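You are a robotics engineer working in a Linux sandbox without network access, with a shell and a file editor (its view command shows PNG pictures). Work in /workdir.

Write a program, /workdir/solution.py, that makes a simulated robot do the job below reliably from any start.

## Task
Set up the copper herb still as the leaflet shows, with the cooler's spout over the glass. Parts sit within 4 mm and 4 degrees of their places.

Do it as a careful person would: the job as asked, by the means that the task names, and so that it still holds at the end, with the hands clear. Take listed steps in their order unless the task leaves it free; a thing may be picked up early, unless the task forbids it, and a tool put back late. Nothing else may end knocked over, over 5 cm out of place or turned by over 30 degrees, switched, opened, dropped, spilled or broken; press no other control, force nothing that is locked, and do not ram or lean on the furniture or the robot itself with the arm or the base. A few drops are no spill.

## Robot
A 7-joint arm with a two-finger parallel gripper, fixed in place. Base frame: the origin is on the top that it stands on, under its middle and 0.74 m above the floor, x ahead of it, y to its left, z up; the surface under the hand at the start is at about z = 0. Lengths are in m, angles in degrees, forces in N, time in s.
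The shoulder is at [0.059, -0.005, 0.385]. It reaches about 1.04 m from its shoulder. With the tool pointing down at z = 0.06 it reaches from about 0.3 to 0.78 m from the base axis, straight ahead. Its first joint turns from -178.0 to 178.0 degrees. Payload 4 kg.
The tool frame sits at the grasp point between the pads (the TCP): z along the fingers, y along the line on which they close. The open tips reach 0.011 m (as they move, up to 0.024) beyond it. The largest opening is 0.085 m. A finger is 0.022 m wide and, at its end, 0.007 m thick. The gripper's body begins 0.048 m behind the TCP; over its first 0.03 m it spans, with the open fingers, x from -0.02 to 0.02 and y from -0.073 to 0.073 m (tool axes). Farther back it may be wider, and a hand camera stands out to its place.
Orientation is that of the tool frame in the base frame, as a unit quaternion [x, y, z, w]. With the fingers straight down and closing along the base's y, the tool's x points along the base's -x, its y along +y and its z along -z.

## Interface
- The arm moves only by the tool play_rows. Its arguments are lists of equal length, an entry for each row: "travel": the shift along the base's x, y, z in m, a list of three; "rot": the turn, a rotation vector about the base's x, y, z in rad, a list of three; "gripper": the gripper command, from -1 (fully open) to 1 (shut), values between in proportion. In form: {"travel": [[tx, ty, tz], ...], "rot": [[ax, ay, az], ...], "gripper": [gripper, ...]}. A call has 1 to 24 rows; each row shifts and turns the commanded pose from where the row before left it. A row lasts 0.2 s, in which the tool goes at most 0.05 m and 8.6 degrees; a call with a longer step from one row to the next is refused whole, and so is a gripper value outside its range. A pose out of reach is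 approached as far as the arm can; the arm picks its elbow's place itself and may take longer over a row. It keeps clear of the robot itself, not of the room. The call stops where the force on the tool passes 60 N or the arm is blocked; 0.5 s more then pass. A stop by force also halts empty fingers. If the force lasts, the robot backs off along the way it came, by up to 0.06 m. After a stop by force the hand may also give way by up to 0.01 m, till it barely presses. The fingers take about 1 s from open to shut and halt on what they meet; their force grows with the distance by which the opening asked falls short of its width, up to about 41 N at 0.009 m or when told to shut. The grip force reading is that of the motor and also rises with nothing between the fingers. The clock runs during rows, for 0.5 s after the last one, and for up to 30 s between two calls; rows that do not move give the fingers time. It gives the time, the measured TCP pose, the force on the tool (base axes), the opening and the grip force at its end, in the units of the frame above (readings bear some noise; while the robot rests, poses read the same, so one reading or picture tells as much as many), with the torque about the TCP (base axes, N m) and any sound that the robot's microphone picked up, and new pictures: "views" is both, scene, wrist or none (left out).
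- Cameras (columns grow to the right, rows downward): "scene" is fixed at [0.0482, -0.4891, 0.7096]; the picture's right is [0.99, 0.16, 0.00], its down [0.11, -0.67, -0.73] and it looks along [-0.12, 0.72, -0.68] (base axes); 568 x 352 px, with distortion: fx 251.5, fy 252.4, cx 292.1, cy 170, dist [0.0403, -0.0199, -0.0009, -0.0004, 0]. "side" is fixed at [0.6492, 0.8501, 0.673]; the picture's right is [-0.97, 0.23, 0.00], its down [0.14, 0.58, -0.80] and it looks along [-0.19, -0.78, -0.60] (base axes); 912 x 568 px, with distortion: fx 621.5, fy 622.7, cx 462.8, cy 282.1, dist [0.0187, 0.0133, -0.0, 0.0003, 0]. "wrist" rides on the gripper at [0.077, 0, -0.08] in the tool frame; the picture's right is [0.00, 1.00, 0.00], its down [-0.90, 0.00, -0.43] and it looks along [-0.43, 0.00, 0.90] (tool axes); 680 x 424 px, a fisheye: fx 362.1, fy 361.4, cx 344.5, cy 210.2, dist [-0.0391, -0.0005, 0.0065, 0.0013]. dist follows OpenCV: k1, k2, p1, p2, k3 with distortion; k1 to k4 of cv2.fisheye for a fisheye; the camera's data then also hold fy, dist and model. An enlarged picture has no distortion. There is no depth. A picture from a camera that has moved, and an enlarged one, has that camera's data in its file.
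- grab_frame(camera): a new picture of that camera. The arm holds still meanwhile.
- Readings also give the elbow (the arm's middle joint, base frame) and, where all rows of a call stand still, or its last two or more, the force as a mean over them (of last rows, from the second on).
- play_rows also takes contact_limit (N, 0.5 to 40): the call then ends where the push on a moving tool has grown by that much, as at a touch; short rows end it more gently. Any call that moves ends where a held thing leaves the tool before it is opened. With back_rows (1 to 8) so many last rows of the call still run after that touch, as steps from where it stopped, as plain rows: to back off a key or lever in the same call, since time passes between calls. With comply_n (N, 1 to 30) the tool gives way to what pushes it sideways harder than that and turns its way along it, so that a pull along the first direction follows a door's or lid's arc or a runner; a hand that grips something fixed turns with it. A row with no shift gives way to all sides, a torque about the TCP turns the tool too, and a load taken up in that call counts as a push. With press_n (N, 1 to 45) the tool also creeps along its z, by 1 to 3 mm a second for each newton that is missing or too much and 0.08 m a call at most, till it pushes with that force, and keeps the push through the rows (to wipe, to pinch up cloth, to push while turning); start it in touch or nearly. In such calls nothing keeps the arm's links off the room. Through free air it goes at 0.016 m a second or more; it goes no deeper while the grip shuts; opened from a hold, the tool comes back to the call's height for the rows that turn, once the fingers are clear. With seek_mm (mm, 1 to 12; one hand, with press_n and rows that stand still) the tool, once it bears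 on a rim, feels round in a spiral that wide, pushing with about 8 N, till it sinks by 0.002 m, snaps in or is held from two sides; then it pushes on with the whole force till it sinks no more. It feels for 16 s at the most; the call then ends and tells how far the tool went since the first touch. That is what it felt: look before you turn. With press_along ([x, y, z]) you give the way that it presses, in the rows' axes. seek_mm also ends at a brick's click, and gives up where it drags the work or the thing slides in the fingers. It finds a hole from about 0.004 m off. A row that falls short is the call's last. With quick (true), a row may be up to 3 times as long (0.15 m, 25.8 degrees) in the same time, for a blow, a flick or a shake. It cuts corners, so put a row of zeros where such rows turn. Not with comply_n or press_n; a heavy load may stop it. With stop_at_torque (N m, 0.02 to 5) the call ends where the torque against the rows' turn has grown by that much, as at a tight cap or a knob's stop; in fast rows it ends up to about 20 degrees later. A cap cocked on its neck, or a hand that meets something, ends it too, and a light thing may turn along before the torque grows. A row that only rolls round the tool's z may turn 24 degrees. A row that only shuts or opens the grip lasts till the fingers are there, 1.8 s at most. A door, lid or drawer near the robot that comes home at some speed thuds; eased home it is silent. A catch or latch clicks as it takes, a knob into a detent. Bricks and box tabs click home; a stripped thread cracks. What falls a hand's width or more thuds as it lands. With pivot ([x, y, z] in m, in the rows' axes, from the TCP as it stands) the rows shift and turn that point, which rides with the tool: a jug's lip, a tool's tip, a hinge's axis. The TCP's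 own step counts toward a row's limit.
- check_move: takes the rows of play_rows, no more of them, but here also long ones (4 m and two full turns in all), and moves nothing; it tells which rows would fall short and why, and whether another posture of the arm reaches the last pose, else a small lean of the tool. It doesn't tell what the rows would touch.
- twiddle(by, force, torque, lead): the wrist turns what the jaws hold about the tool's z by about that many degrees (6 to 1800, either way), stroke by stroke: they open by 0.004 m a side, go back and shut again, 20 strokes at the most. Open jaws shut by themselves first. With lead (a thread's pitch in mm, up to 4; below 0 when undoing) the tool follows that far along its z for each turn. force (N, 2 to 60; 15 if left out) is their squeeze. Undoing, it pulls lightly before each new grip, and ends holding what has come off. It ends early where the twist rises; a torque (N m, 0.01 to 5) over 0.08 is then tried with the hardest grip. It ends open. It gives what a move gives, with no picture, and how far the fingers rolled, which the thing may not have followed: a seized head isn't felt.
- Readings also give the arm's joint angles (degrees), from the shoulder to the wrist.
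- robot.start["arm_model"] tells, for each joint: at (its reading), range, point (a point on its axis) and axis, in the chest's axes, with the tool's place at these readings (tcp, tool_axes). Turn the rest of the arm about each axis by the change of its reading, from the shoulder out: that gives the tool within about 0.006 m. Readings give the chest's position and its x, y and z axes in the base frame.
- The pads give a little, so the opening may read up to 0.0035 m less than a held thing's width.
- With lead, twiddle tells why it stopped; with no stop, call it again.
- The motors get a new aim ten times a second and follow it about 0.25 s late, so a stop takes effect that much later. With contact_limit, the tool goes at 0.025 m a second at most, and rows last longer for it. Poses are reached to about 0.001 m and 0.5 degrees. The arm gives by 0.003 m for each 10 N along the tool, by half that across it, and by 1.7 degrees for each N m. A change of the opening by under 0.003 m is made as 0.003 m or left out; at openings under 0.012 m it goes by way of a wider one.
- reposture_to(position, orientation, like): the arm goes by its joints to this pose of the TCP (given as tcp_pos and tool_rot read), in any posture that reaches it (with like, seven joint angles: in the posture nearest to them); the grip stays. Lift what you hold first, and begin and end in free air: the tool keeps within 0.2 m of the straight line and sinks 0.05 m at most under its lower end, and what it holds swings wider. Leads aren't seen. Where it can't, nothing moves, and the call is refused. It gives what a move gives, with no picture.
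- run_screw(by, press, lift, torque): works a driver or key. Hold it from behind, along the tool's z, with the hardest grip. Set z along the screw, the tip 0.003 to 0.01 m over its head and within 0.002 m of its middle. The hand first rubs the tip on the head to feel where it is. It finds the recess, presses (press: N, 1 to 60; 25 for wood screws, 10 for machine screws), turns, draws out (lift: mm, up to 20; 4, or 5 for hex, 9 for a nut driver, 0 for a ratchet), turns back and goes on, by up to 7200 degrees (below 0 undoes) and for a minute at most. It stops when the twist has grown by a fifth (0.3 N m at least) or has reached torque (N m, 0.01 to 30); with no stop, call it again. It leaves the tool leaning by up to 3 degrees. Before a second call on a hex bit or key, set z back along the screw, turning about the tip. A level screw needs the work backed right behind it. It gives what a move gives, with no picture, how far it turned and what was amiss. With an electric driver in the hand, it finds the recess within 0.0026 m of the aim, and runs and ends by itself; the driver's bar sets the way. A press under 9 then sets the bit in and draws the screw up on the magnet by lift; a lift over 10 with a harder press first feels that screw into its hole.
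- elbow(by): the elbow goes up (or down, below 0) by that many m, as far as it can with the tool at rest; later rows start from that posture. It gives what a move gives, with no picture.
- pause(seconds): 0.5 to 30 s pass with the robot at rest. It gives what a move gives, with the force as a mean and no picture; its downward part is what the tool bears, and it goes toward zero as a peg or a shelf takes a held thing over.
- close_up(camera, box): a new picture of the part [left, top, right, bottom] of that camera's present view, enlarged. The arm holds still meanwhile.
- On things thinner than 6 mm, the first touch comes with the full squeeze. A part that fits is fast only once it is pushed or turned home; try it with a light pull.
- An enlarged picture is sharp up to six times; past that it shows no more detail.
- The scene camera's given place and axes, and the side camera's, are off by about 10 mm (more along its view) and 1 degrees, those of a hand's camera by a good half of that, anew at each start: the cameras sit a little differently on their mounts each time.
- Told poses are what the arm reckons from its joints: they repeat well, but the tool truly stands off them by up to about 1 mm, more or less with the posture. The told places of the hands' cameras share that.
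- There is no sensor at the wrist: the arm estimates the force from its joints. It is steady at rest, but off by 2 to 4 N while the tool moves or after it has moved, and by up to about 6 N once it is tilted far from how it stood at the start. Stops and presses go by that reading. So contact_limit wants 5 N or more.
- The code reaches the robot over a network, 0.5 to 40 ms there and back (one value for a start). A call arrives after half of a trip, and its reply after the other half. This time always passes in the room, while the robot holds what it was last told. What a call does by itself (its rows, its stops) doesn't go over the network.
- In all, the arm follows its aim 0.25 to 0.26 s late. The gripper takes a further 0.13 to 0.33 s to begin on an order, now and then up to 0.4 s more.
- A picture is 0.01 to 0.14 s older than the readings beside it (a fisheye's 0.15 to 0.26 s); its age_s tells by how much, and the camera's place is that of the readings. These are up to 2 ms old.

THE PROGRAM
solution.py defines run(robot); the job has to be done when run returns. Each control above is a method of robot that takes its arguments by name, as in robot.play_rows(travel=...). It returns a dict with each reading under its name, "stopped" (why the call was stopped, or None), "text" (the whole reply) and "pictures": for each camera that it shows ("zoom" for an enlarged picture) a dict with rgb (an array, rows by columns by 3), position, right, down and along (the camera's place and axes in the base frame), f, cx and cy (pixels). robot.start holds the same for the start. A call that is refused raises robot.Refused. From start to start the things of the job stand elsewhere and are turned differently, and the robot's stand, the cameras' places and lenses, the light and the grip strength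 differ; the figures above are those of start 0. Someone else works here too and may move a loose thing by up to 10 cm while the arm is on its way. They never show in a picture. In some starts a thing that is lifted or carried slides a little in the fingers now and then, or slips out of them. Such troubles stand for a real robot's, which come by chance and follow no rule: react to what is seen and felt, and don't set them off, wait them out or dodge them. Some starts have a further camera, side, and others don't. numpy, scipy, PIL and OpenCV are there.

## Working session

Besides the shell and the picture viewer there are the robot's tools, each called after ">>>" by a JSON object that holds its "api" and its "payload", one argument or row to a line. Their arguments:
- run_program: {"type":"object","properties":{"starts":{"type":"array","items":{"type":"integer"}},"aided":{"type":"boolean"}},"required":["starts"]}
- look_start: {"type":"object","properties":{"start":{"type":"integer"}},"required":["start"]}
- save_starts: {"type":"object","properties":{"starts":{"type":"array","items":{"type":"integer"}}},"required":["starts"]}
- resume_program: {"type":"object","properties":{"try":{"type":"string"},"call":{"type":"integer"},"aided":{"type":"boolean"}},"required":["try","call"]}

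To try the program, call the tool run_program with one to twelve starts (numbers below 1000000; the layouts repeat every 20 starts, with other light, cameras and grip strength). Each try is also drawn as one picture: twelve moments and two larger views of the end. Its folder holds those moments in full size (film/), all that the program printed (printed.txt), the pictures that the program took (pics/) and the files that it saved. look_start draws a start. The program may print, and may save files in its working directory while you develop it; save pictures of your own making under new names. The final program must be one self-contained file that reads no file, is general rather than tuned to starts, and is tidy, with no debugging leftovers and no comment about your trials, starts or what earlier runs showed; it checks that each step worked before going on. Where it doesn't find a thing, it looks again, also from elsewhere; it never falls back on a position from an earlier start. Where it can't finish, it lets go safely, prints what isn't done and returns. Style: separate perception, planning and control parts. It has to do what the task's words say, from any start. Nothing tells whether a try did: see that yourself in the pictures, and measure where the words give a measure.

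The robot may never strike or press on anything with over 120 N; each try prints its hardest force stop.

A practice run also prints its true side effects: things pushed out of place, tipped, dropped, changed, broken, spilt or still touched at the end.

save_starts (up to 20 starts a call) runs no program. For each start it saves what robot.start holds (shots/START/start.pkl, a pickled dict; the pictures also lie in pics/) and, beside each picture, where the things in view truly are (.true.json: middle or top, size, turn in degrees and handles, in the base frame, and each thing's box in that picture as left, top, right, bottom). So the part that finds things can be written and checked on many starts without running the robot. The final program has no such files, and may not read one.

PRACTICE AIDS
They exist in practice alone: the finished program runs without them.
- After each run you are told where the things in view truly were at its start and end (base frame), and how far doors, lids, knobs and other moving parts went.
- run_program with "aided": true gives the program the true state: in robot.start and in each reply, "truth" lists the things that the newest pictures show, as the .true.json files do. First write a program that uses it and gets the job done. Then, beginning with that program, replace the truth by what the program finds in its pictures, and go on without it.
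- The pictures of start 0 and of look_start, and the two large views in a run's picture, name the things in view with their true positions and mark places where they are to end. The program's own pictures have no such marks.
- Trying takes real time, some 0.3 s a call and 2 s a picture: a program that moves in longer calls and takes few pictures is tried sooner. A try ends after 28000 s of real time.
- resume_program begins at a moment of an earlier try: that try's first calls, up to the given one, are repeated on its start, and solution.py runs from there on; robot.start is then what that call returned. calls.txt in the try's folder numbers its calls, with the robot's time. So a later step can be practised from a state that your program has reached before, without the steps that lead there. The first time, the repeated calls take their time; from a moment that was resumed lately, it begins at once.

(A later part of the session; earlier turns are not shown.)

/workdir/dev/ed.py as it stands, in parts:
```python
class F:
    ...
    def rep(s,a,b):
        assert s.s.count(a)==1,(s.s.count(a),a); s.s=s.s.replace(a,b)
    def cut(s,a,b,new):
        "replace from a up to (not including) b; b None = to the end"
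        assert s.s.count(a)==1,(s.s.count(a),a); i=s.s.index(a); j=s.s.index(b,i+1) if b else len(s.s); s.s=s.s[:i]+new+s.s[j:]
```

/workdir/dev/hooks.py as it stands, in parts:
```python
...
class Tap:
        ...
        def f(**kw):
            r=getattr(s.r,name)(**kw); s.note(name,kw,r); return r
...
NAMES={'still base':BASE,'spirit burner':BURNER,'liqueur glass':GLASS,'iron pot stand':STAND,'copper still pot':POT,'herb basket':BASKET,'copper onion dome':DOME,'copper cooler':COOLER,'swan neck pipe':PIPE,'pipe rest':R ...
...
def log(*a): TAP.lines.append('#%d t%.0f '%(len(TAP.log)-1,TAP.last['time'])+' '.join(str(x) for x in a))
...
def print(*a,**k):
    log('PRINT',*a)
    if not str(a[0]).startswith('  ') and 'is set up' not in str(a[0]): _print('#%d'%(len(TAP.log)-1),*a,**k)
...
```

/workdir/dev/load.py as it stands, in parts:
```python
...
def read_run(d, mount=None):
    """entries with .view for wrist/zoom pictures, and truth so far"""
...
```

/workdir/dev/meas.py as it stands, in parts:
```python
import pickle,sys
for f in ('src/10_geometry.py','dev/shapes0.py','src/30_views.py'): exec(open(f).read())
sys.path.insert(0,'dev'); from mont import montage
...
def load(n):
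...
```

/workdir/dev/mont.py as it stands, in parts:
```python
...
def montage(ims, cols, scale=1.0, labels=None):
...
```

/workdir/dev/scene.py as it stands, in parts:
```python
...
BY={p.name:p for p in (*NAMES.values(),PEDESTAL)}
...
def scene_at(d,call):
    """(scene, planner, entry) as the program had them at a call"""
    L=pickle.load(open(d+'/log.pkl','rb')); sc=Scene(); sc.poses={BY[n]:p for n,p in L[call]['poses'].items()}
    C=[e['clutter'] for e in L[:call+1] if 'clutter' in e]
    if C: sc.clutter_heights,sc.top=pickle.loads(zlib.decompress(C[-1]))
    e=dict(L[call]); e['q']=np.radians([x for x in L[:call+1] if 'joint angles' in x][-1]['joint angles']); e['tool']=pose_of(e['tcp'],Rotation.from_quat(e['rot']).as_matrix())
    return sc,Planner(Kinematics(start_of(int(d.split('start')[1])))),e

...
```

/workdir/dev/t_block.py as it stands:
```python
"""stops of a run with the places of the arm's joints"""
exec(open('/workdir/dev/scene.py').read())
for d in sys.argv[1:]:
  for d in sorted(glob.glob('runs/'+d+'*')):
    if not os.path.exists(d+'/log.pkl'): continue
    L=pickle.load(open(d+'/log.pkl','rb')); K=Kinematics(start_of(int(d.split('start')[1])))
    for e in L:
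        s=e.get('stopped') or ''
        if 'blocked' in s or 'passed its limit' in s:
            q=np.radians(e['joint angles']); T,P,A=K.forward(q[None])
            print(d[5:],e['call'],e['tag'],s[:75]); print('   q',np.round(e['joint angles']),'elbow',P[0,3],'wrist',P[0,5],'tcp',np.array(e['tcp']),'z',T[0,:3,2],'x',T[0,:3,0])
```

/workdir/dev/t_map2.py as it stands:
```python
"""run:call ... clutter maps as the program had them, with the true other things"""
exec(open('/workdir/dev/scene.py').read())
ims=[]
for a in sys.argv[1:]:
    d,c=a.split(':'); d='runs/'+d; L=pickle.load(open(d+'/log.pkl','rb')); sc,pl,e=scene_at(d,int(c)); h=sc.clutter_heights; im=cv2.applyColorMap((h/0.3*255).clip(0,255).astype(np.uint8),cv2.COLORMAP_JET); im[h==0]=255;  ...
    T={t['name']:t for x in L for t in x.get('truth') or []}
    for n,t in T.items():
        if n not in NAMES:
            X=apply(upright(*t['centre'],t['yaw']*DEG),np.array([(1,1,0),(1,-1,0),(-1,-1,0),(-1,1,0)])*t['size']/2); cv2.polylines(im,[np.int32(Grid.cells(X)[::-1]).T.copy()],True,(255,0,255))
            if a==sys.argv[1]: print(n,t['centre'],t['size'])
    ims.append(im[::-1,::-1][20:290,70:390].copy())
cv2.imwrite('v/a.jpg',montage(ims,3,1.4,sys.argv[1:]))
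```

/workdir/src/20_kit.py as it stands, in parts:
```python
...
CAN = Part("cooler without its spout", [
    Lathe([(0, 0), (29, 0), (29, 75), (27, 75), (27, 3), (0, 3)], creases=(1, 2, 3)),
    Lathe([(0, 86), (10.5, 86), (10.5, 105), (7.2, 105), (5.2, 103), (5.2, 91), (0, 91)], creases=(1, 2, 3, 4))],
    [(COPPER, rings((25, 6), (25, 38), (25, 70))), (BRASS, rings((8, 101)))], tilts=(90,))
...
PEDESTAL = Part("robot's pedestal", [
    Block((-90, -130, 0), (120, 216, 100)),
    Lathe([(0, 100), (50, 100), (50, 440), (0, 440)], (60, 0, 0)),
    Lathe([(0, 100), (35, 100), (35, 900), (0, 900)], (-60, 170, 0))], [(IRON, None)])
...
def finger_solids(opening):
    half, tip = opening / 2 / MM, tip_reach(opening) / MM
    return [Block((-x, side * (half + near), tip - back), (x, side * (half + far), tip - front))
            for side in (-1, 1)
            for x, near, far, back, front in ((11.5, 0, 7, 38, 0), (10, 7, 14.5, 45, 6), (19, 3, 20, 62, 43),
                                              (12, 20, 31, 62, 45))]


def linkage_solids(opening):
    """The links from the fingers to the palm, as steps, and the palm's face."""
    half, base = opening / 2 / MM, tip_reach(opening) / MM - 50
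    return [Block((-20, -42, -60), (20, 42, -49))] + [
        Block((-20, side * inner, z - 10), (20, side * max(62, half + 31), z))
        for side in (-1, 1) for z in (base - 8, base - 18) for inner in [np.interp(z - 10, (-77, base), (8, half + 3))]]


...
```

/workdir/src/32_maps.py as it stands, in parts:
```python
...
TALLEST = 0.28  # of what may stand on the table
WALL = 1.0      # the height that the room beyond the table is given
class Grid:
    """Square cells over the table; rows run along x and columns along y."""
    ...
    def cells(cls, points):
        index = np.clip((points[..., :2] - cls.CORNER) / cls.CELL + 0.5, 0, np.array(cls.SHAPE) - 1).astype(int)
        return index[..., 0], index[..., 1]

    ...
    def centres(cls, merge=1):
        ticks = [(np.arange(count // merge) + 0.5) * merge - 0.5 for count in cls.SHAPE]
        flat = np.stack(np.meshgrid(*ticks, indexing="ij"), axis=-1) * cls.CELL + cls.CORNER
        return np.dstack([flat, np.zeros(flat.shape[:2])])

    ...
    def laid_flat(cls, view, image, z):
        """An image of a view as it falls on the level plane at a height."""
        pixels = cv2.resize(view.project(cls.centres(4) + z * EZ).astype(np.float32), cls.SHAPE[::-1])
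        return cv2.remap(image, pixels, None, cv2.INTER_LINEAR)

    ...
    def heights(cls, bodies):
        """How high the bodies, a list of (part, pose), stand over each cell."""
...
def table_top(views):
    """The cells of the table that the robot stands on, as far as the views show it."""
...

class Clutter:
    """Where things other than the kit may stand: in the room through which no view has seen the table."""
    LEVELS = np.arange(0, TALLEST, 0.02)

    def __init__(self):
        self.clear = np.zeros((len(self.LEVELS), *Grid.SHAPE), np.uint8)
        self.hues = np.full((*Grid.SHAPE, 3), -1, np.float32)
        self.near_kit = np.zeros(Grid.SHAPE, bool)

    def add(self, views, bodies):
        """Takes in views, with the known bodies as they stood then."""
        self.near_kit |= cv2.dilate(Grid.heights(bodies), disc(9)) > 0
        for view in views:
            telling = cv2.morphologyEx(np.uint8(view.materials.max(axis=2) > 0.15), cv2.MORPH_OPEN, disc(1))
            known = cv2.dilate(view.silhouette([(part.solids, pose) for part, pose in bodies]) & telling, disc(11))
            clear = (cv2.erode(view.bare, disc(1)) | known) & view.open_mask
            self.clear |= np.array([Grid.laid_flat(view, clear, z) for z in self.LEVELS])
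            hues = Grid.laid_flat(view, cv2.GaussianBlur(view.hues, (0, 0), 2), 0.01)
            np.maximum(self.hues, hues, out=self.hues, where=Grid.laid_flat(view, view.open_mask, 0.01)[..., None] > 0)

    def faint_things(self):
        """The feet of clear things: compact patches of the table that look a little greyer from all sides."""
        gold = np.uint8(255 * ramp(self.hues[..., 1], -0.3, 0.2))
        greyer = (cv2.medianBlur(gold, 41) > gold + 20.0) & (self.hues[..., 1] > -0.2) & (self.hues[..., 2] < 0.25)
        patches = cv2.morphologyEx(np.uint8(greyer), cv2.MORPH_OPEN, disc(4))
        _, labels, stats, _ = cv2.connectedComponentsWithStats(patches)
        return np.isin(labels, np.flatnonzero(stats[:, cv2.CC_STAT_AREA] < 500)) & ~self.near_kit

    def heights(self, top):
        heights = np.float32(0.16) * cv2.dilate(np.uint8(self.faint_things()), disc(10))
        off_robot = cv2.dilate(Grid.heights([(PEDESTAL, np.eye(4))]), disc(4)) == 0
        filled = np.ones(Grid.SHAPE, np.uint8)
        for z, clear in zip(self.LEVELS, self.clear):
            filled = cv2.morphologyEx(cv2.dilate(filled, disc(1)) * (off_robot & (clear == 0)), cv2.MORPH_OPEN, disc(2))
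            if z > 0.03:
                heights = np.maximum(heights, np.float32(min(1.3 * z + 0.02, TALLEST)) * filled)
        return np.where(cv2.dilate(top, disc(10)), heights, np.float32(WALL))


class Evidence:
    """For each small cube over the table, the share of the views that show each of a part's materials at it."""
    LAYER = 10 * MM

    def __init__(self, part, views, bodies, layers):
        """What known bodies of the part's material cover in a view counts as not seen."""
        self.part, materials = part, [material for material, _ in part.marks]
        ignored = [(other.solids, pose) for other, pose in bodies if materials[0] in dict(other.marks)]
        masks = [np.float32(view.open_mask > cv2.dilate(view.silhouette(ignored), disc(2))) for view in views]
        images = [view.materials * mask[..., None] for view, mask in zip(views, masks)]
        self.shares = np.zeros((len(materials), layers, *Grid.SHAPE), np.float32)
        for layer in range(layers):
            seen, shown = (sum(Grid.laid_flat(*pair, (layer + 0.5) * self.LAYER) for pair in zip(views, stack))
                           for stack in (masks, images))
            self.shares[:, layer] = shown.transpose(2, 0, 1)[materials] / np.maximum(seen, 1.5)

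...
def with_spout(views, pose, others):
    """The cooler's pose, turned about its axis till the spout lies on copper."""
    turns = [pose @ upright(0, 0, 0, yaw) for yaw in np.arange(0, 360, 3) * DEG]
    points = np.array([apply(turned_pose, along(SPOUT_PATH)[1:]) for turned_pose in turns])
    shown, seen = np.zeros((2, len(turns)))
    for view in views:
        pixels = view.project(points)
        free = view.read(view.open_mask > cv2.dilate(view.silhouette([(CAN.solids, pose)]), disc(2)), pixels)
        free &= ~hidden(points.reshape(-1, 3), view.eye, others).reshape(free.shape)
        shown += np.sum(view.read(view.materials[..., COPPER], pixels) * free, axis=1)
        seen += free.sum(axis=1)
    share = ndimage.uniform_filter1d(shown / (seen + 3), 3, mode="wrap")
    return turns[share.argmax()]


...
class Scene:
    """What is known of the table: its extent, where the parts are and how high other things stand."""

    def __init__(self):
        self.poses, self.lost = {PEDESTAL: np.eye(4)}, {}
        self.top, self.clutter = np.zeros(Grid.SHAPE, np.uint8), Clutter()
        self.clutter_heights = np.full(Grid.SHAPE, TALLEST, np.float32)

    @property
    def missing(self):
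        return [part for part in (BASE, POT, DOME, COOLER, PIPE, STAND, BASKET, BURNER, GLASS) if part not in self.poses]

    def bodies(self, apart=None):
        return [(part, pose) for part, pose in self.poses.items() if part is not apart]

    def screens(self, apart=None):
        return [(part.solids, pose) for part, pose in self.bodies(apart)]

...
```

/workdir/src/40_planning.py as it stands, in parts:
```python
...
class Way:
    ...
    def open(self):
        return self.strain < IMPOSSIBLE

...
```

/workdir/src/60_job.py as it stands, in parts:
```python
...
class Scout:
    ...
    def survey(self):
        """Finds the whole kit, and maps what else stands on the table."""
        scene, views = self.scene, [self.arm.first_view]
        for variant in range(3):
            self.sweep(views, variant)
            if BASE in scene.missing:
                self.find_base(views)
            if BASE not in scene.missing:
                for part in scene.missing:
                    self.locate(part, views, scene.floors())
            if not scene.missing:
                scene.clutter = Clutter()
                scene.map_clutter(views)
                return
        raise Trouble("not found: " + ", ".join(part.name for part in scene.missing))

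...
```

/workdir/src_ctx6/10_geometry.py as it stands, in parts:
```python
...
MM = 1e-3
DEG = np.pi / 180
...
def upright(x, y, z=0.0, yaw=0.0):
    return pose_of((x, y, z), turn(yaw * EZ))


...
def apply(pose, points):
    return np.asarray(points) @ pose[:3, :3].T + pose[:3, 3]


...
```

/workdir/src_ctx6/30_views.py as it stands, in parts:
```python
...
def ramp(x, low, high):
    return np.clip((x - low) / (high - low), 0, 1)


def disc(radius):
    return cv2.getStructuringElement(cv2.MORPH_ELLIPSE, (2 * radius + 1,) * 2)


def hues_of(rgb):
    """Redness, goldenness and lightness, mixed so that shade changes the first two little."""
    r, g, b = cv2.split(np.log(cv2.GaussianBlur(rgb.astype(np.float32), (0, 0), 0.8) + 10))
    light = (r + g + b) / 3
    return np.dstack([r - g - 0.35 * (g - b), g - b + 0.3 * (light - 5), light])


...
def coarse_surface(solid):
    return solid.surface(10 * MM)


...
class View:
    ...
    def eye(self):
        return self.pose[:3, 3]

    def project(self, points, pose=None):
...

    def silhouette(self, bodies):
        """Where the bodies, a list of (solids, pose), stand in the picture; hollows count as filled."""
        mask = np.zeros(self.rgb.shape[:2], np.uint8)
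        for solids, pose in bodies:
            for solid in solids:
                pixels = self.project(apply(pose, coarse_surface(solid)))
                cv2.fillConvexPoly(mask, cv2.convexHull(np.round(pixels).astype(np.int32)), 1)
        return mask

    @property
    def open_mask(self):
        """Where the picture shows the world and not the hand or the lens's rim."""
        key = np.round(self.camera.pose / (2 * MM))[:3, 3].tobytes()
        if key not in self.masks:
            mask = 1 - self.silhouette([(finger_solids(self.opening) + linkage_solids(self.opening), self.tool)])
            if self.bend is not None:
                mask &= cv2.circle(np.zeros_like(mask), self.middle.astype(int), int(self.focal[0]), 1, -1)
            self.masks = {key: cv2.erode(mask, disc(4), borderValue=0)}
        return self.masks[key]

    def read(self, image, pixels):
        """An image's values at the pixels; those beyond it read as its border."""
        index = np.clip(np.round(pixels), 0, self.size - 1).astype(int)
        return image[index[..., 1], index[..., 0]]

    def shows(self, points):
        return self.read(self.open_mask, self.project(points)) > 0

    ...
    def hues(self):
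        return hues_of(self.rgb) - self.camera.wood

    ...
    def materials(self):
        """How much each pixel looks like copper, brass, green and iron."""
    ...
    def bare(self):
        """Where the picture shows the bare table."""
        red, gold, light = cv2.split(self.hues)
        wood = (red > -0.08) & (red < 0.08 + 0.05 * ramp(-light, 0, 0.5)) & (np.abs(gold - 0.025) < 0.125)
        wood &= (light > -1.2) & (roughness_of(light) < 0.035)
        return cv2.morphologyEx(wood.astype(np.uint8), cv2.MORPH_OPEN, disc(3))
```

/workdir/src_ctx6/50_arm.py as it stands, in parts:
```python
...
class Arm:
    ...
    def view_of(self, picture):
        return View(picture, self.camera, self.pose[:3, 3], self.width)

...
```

View /workdir/v/a.jpg

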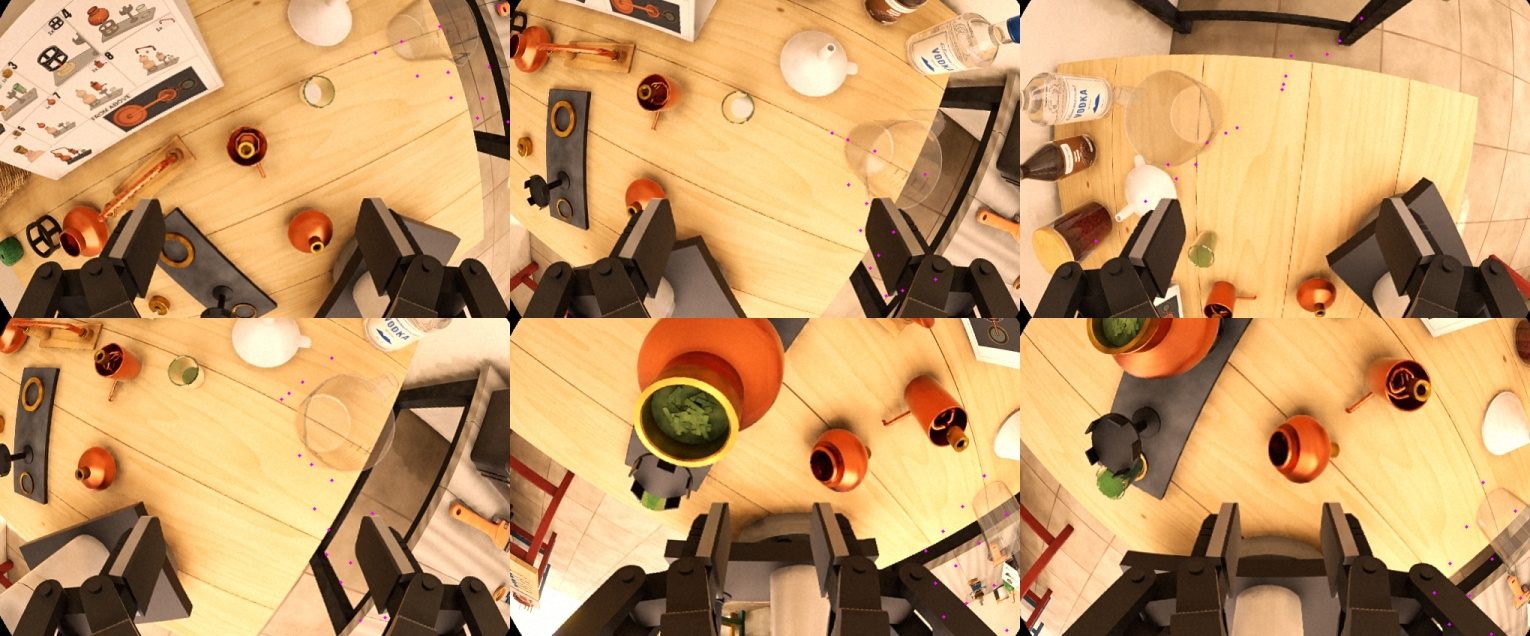

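```bash
cd /workdir
cat > dev/maps.py <<'EOF'
"""helpers: the views that went into the clutter map of a run, and the true other things"""
exec(open('/workdir/dev/scene.py').read())
def survey_of(d):
    L=pickle.load(open(d+'/log.pkl','rb')); E,m=read_run(d)
    k=min(e['call'] for e in L if e['tag'].split()[0] in('hover','tight')); k0=max(e['call'] for e in L[:k] if e['tag'].split()[0] in('base','near','survey'))+1
    m.pose=L[k0]['cal']; V=[view_of(e) for e in E if e['cam']=='wrist' and e['call']<k0]
    bodies=[(BY[n],p) for n,p in L[k0]['poses'].items()]; later=[]
    for e in E:
        if e['cam']=='wrist' and e['tag'].startswith('tight'): later.append((e,[(BY[n],p) for n,p in e['poses'].items()]))
    T={}
    for x in L:
        for t in x.get('truth') or []:
            if t['name'] not in NAMES and t['name']!='lid': T.setdefault(t['name'],t)
    return V,bodies,later,T
def box(t,grow=0): return np.int32(Grid.cells(apply(upright(*t['centre'],t['yaw']*DEG),np.array([(1,1,0),(1,-1,0),(-1,-1,0),(-1,1,0)])*(np.array(t['size'])/2+grow)))[::-1]).T.copy()
def draw(h,bodies,T,top=.3):
    im=cv2.applyColorMap((h/top*255).clip(0,255).astype(np.uint8),cv2.COLORMAP_JET); im[h<=0]=255; im[Grid.heights(bodies)>0]//=2
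    for t in T.values(): cv2.polylines(im,[box(t)],True,(255,0,255))
    return im[::-1,::-1][20:290,70:390].copy()
def runs_of(*pats): return [d for p in pats for d in sorted(glob.glob(f'/workdir/runs/{p}*')) if os.path.exists(d+'/log.pkl')]
EOF
python - <<'EOF'
exec(open('/workdir/dev/maps.py').read())
ims=[];lab=[]
for d in runs_of('020','021','022','025'):
    V,B,later,T=survey_of(d)
    if 'measuring jug' not in T: print(d[-11:],'no jug',sorted(T)[:0],end='; '); continue
    j=T['measuring jug']; kit=min(np.linalg.norm(apply(p,b.skin)[:,:2]-j['centre'][:2],axis=1).min() for b,p in B if b is not PEDESTAL)
    P=np.array(j['centre']); n=sum(v.shows(P[None])[0] for v in V); print(d[-11:],np.round(P[:2],2),'kit %.2f'%kit,'views',n,end='; ')
    if n and len(ims)<24:
        v=max(V,key=lambda v:v.shows(P[None])[0]-np.linalg.norm(v.project(P)-v.middle)/1000); c=np.clip(v.project(P).astype(int),80,v.size-80); g=v.hues[...,1]
        s=np.s_[c[1]-80:c[1]+80,c[0]-80:c[0]+80]; ims.append(np.hstack([v.rgb[s][...,::-1],cv2.cvtColor(np.uint8(255*ramp(g[s],-.25,.15)),cv2.COLOR_GRAY2BGR)])); lab.append(d[-2:])
cv2.imwrite('v/a.jpg',montage(ims,4,1,lab))
EOF
```

```text
/020_start1 [ 0.01 -0.6 ] kit 0.28 views 1; 020_start13 [ 0.96 -0.35] kit 0.28 views 2; /020_start2 [ 0.43 -0.97] kit 0.29 views 2; /020_start3 [ 1.06 -0.45] kit 0.28 views 2; /020_start4 [ 0.22 -0.39] kit 0.22 views 3; /020_start7 [ 0.96 -0.35] kit 0.25 views 3; 021_start45 [1.12 0.43] kit 0.21 views 1; 021_start46 [ 0.43 -0.22] kit 0.22 views 3; 021_start48 [ 0.99 -0.38] kit 0.31 views 2; 021_start49 [ 0.15 -0.46] kit 0.22 views 4; 021_start50 [1.12 0.43] kit 0.27 views 1; 021_start51 [ 0.15 -0.46] kit 0.27 views 4; 021_start54 [ 1.06 -0.45] kit 0.18 views 2; 021_start55 [ 0.96 -0.35] kit 0.18 views 2; 021_start56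 [1.12 0.43] kit 0.30 views 1; 021_start57 [1.02 0.43] kit 0.27 views 2; 021_start58 [ 0.99 -0.38] kit 0.20 views 2; 021_start59 [-0.07 -0.38] kit 0.21 views 2; 022_start60 [ 0.15 -0.46] kit 0.19 views 4; 022_start61 [ 0.01 -0.6 ] kit 0.28 views 2; 022_start62 [ 0.43 -0.97] kit 0.29 views 2; 022_start63 [ 1.06 -0.45] kit 0.28 views 2; 022_start64 [ 0.22 -0.39] kit 0.22 views 2; 022_start65 [1.12 0.43] kit 0.21 views 1; 025_start69 [ 0.15 -0.46] kit 0.22 views 5; 025_start70 [1.12 0.43] kit 0.27 views 1; 025_start71 [ 0.15 -0.46] kit 0.27 views 4; 025_start72 [1.12 0.43] kit 0.29 views 1; 025_start73 [ 0.96 -0.35] kit 0.28 views 2; 025_start74 [ 1.06 -0.45] kit 0.18 views 2; 
```

View /workdir/v/a.jpg

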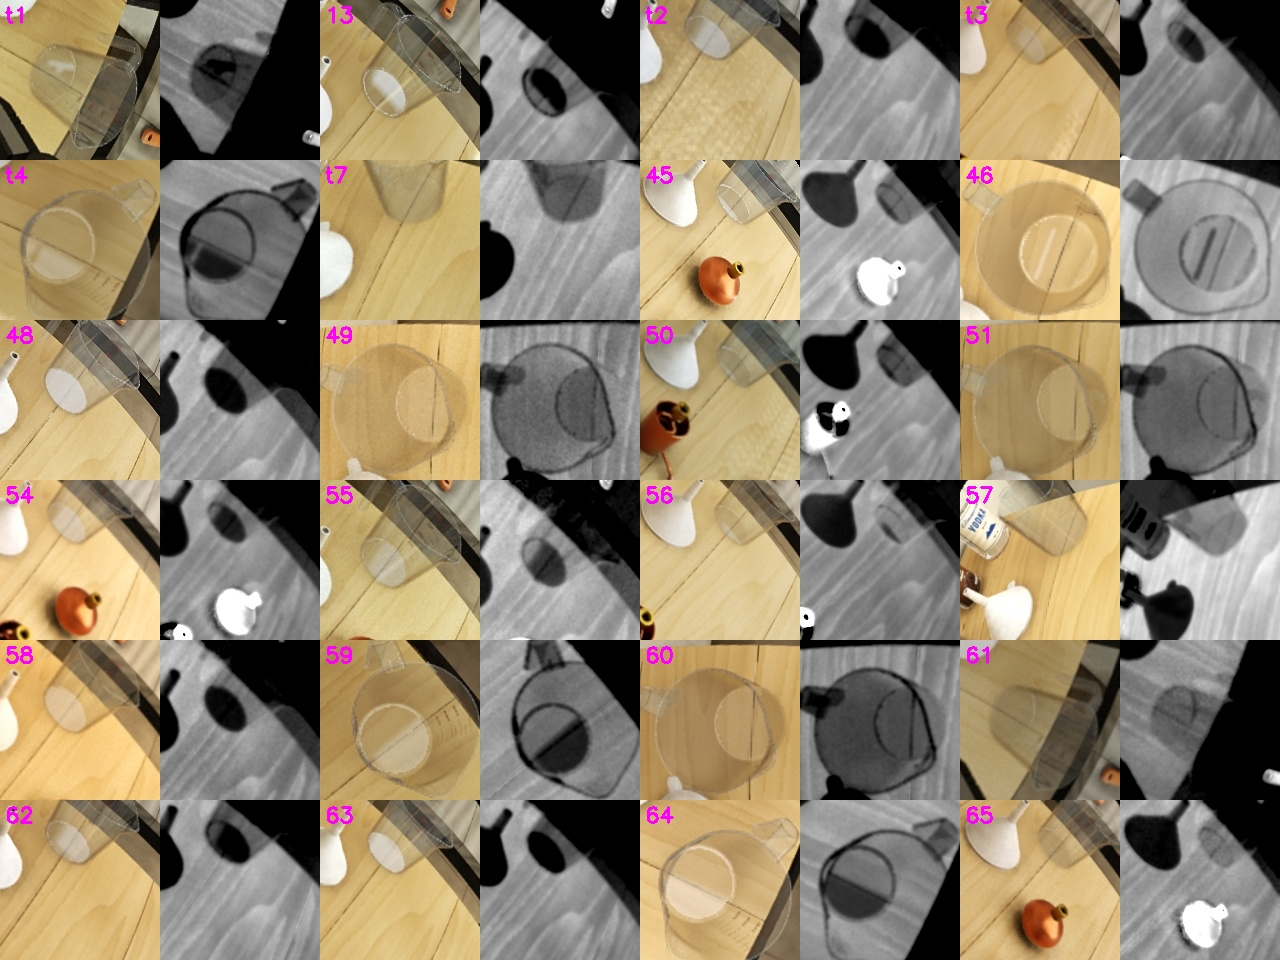

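```bash
cd /workdir && cat > dev/t_jug2.py <<'EOF'
exec(open('/workdir/dev/maps.py').read())
SIG=float(sys.argv[1])
def pallor(v):
    gold=cv2.GaussianBlur(v.hues[...,1],(0,0),1.5); use=np.float32(cv2.erode(v.bare,disc(2))&v.open_mask); w=use
    def blur(x): return cv2.resize(cv2.GaussianBlur(cv2.resize(x,None,fx=.125,fy=.125,interpolation=cv2.INTER_AREA),(0,0),SIG/8),x.shape[::-1])
    for _ in range(3):
        ref=blur(gold*w)/(blur(w)+1e-6); w=use*(gold>ref-.025)
    return np.clip(ref-gold,-.03,.08)*use,use
ims=[];lab=[];R=[]
for d in runs_of('020','021','022','025'):
    V,B,later,T=survey_of(d); S=np.zeros(Grid.SHAPE,np.float32); N=S.copy(); top=table_top(V)
    for v in V:
        g,u=pallor(v)
        for z in (0.005,.03,.06,.09,.12):
            S+=Grid.laid_flat(v,g,z); N+=Grid.laid_flat(v,u,z)
    score=cv2.GaussianBlur(S,(0,0),3)/(cv2.GaussianBlur(N,(0,0),3)+1.0)*top
    j=T['measuring jug']; dist=np.linalg.norm(Grid.centres()[...,:2]-j['centre'][:2],axis=2); other=np.zeros(Grid.SHAPE,np.uint8)
    for t in T.values(): cv2.fillConvexPoly(other,box(t,.04),1)
    near=cv2.dilate(Grid.heights([b for b in B if b[0] is not PEDESTAL]),disc(20))>0
    R.append((score[dist<.05].max(),score[(other==0)&near].max(),score[other==0].max())); 
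    if len(R)%3==1 and len(ims)<12: ims.append(draw(np.where(score>.015,score,0),B,T,.06)); lab.append(d[-2:])
print(np.round(np.array(R).T*1000).astype(int))
cv2.imwrite('v/a.jpg',montage(ims,4,1.1,lab))
EOF
python dev/t_jug2.py 50
```

```text
[[21 20  5 56 58 25 58 54 13 42  2 59 60 70 34 64 46 50 40 35  9  2 48 56 51 42 56  9 39 62]
 [31 48 52 27 25 39 20 28 28 36 35 29 26 29 30 35 33 26 27 29 39 32 19 27 51 59 37 35 35 24]
 [51 48 52 27 45 39 55 37 30 36 35 29 27 34 30 36 33 30 62 62 39 32 30 42 51 59 50 35 35 34]]
```

View /workdir/v/a.jpg

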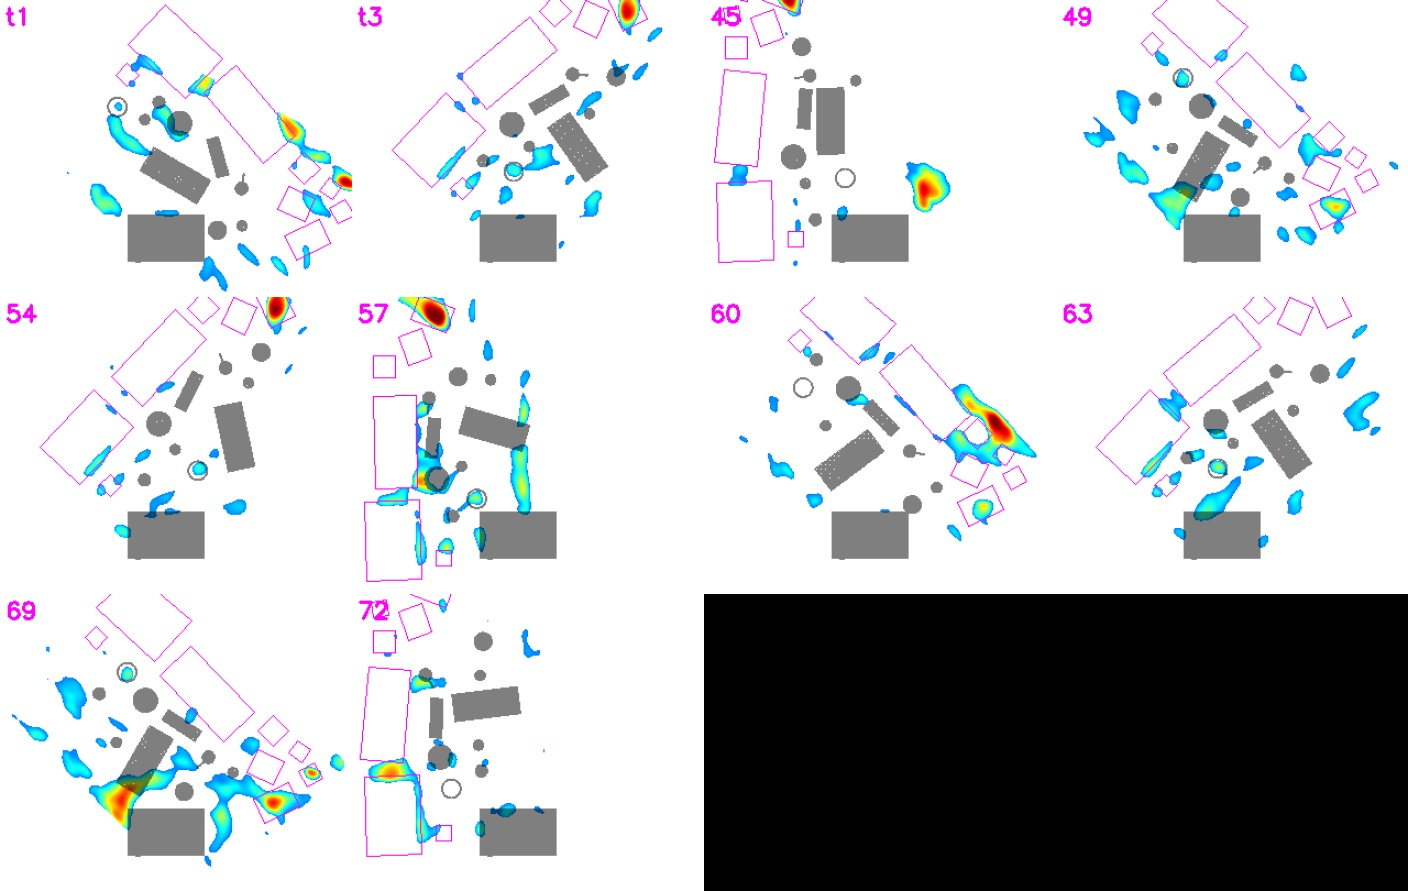

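```bash
cd /workdir && cp src/32_maps.py /tmp/old_maps.py && PYTHONPATH=dev python - <<'EOF'
from ed import F
with F('src/32_maps.py') as f:
    f.cut('class Clutter:','class Evidence:','''class Clutter:
    """Where things other than the kit may stand: in the room that no view has seen through."""
    LEVELS = np.arange(0, TALLEST, 0.02)

    def __init__(self, bodies):
        self.clear, self.screened, self.blocked = np.zeros((3, len(self.LEVELS), *Grid.SHAPE), np.uint8)
        self.pallor, self.samples = np.zeros((2, *Grid.SHAPE), np.float32)
        self.by_the_kit = cv2.dilate(Grid.heights(bodies), disc(22)) > 0

    def add(self, views, bodies):
        """Takes in views, with the known bodies as they stood then; behind these a view tells nothing."""
        self.clear[:2] |= cv2.dilate(Grid.heights(bodies), disc(2)) > 0
        for view in views:
            telling = cv2.morphologyEx(np.uint8(view.materials.max(axis=2) > 0.15), cv2.MORPH_OPEN, disc(1))
            tops = cv2.dilate(view.silhouette([(part.solids, pose) for part, pose in bodies]) * telling, disc(11))
            bare, known = cv2.erode(view.bare, disc(1)) > 0, tops > 0
            wood = np.float32(cv2.erode(view.bare, disc(2)) & view.open_mask)
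            pallor = view.pallor(wood) * wood
            for k, z in enumerate(self.LEVELS):
                kinds = np.dstack([bare | known & (tops < z + 0.03), known, ~bare & ~known]) * view.open_mask[..., None]
                for layers, seen in zip((self.clear, self.screened, self.blocked), cv2.split(Grid.laid_flat(view, kinds, z))):
                    layers[k] |= seen
                if z < 0.13:
                    self.pallor += Grid.laid_flat(view, pallor, z)
                    self.samples += Grid.laid_flat(view, wood, z)

    def clear_vessels(self):
        """Cells round those over which the wood looks pale from all sides; shadows rule out those by the kit."""
        pallor, samples = (cv2.GaussianBlur(total, (0, 0), 3) for total in (self.pallor, self.samples))
        return cv2.dilate(np.uint8((pallor > 0.031 * (samples + 1.4)) & ~self.by_the_kit), disc(14))

    def heights(self, top):
        heights, filled = np.float32(0.16) * self.clear_vessels(), np.ones(Grid.SHAPE, np.uint8)
        off_robot = cv2.dilate(Grid.heights([(PEDESTAL, np.eye(4))]), disc(4)) == 0
        for z, doubtful in zip(self.LEVELS, (self.clear == 0) & (self.blocked >= self.screened) & off_robot):
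            filled = cv2.morphologyEx(cv2.dilate(filled, disc(1)) * doubtful, cv2.MORPH_OPEN, disc(2))
            if z > 0.03:
                heights = np.maximum(heights, np.float32(min(1.3 * z + 0.02, TALLEST)) * filled)
        return np.where(cv2.dilate(top, disc(10)), heights, np.float32(WALL))


''')
    f.rep("self.top, self.clutter = np.zeros(Grid.SHAPE, np.uint8), Clutter()","self.top, self.clutter = np.zeros(Grid.SHAPE, np.uint8), Clutter([])")
with F('src/60_job.py') as f:
    f.rep("scene.clutter = Clutter()","scene.clutter = Clutter(scene.bodies())")
with F('src/30_views.py') as f:
    f.cut("    def silhouette(self, bodies):","    @property\n    def open_mask",'''    def silhouette(self, bodies):
        """Where the bodies, a list of (solids, pose), stand in the picture, as the heights of their solids' tops."""
        clouds = [apply(pose, coarse_surface(solid)) for solids, pose in bodies for solid in solids]
        tops = np.zeros(self.rgb.shape[:2], np.float32)
        for points in sorted(clouds, key=lambda points: points[:, 2].max()):
            hull = cv2.convexHull(np.round(self.project(points)).astype(np.int32))
            cv2.fillConvexPoly(tops, hull, max(points[:, 2].max(), 1 * MM))
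        return tops

    def beside(self, bodies):
        """Where the picture shows the world and none of the bodies."""
        return self.open_mask * (cv2.dilate(self.silhouette(bodies), disc(2)) == 0)

''')
    f.rep("            mask = 1 - self.silhouette([(finger_solids(self.opening) + linkage_solids(self.opening), self.tool)])",
          "            hand = finger_solids(self.opening) + linkage_solids(self.opening)\n            mask = np.uint8(self.silhouette([(hand, self.tool)]) == 0)")
    f.rep('''        return cv2.morphologyEx(wood.astype(np.uint8), cv2.MORPH_OPEN, disc(3))
''','''        return cv2.morphologyEx(wood.astype(np.uint8), cv2.MORPH_OPEN, disc(3))

    def pallor(self, wood):
        """How much less golden each pixel is than the wood round it, as it is behind a clear thing."""
        gold, weight = cv2.GaussianBlur(self.hues[..., 1], (0, 0), 1.5), wood
        for _ in range(3):
            usual = widely_blurred(gold * weight) / (widely_blurred(weight) + 1e-6)
            weight = wood * (gold > usual - 0.025)
        return np.float32(np.clip(usual - gold, -0.03, 0.08))
''')
    f.rep('''def hues_of(rgb):''','''def widely_blurred(image):
    small = cv2.resize(image, None, fx=1 / 8, fy=1 / 8, interpolation=cv2.INTER_AREA)
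    return cv2.resize(cv2.GaussianBlur(small, (0, 0), 6), image.shape[::-1])


def hues_of(rgb):''')
with F('src/32_maps.py') as f:
    f.rep("masks = [np.float32(view.open_mask > cv2.dilate(view.silhouette(ignored), disc(2))) for view in views]","masks = [np.float32(view.beside(ignored)) for view in views]")
    f.rep("free = view.read(view.open_mask > cv2.dilate(view.silhouette([(CAN.solids, pose)]), disc(2)), pixels)","free = view.read(view.beside([(CAN.solids, pose)]), pixels) > 0")
EOF
grep -n "silhouette" src/*.py | cut -c1-80
cat > dev/t_clut2.py <<'EOF'
exec(open('/workdir/dev/maps.py').read())
def metrics(h,B,T):
    real=np.zeros(Grid.SHAPE,np.uint8); cov={}
    for n,t in T.items():
        cv2.fillConvexPoly(real,box(t,.03),1); m=np.zeros(Grid.SHAPE,np.uint8); cv2.fillConvexPoly(m,box(t,-.015),1)
        cov[n]=np.mean(cv2.dilate(h,disc(2))[m>0]>.03)
    near=cv2.dilate(Grid.heights([b for b in B if b[0] is not PEDESTAL]),disc(16))>0
    return [cov.get(n,1) for n in('leaflet','funnel','glass storage jar','measuring jug','wicker basket')]+[np.sum((h>.03)&(h<.9)&near&(real==0))/400]
ims=[];lab=[];R=[]; show=sys.argv[1].split(',')
for d in runs_of(*sys.argv[2:]):
    V,B,later,T=survey_of(d); L=pickle.load(open(d+'/log.pkl','rb')); k=min(e['call'] for e in L if e['tag'].split()[0] in('hover','tight')); old0=scene_at(d,k)[0]; old1=scene_at(d,len(L)-1)[0]
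    C=Clutter(B); C.add(V,B); h0=C.heights(old0.top)
    for e,b in later: C.add([view_of(e)],b); del e['view']
    h1=C.heights(old1.top); R.append([metrics(h,B,T) for h in (old0.clutter_heights,h0,old1.clutter_heights,h1)])
    if d.split('start')[1] in show: ims+=[draw(h,B,T) for h in (old0.clutter_heights,h0,old1.clutter_heights,h1)]; lab+=[d[-2:]+x for x in(' old',' new',' old+%d'%len(later),' new+')]
R=np.array(R); print('mean',R.mean(axis=0),'min',R[...,:5].min(axis=0),'phantom max',R[...,5].max(axis=0),sep='\n')
cv2.imwrite('v/a.jpg',montage(ims,4,1.05,lab))
EOF
time python dev/t_clut2.py 69,71,57,60 020 021 022 025
```

```text
src/30_views.py:87:    def silhouette(self, bodies):
src/30_views.py:98:        return self.open_mask * (cv2.dilate(self.silhouette(b
src/30_views.py:106:            mask = np.uint8(self.silhouette([(hand, self.too
src/32_maps.py:69:            tops = cv2.dilate(view.silhouette([(part.solids, p
mean
[[0.99 0.88 0.92 0.93 1.   0.25]
 [1.   0.91 0.98 1.   1.   0.26]
 [0.95 0.84 0.92 0.93 0.98 0.88]
 [0.99 0.89 0.98 1.   1.   0.24]]
min
[[0.94 0.76 0.   0.12 1.  ]
 [1.   0.8  0.63 0.92 1.  ]
 [0.44 0.26 0.   0.08 0.62]
 [0.8  0.77 0.63 0.92 1.  ]]
phantom max
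[1.8  0.92 6.92 0.92]
real	1m8.155s
user	1m13.966s
sys	0m3.976s
```

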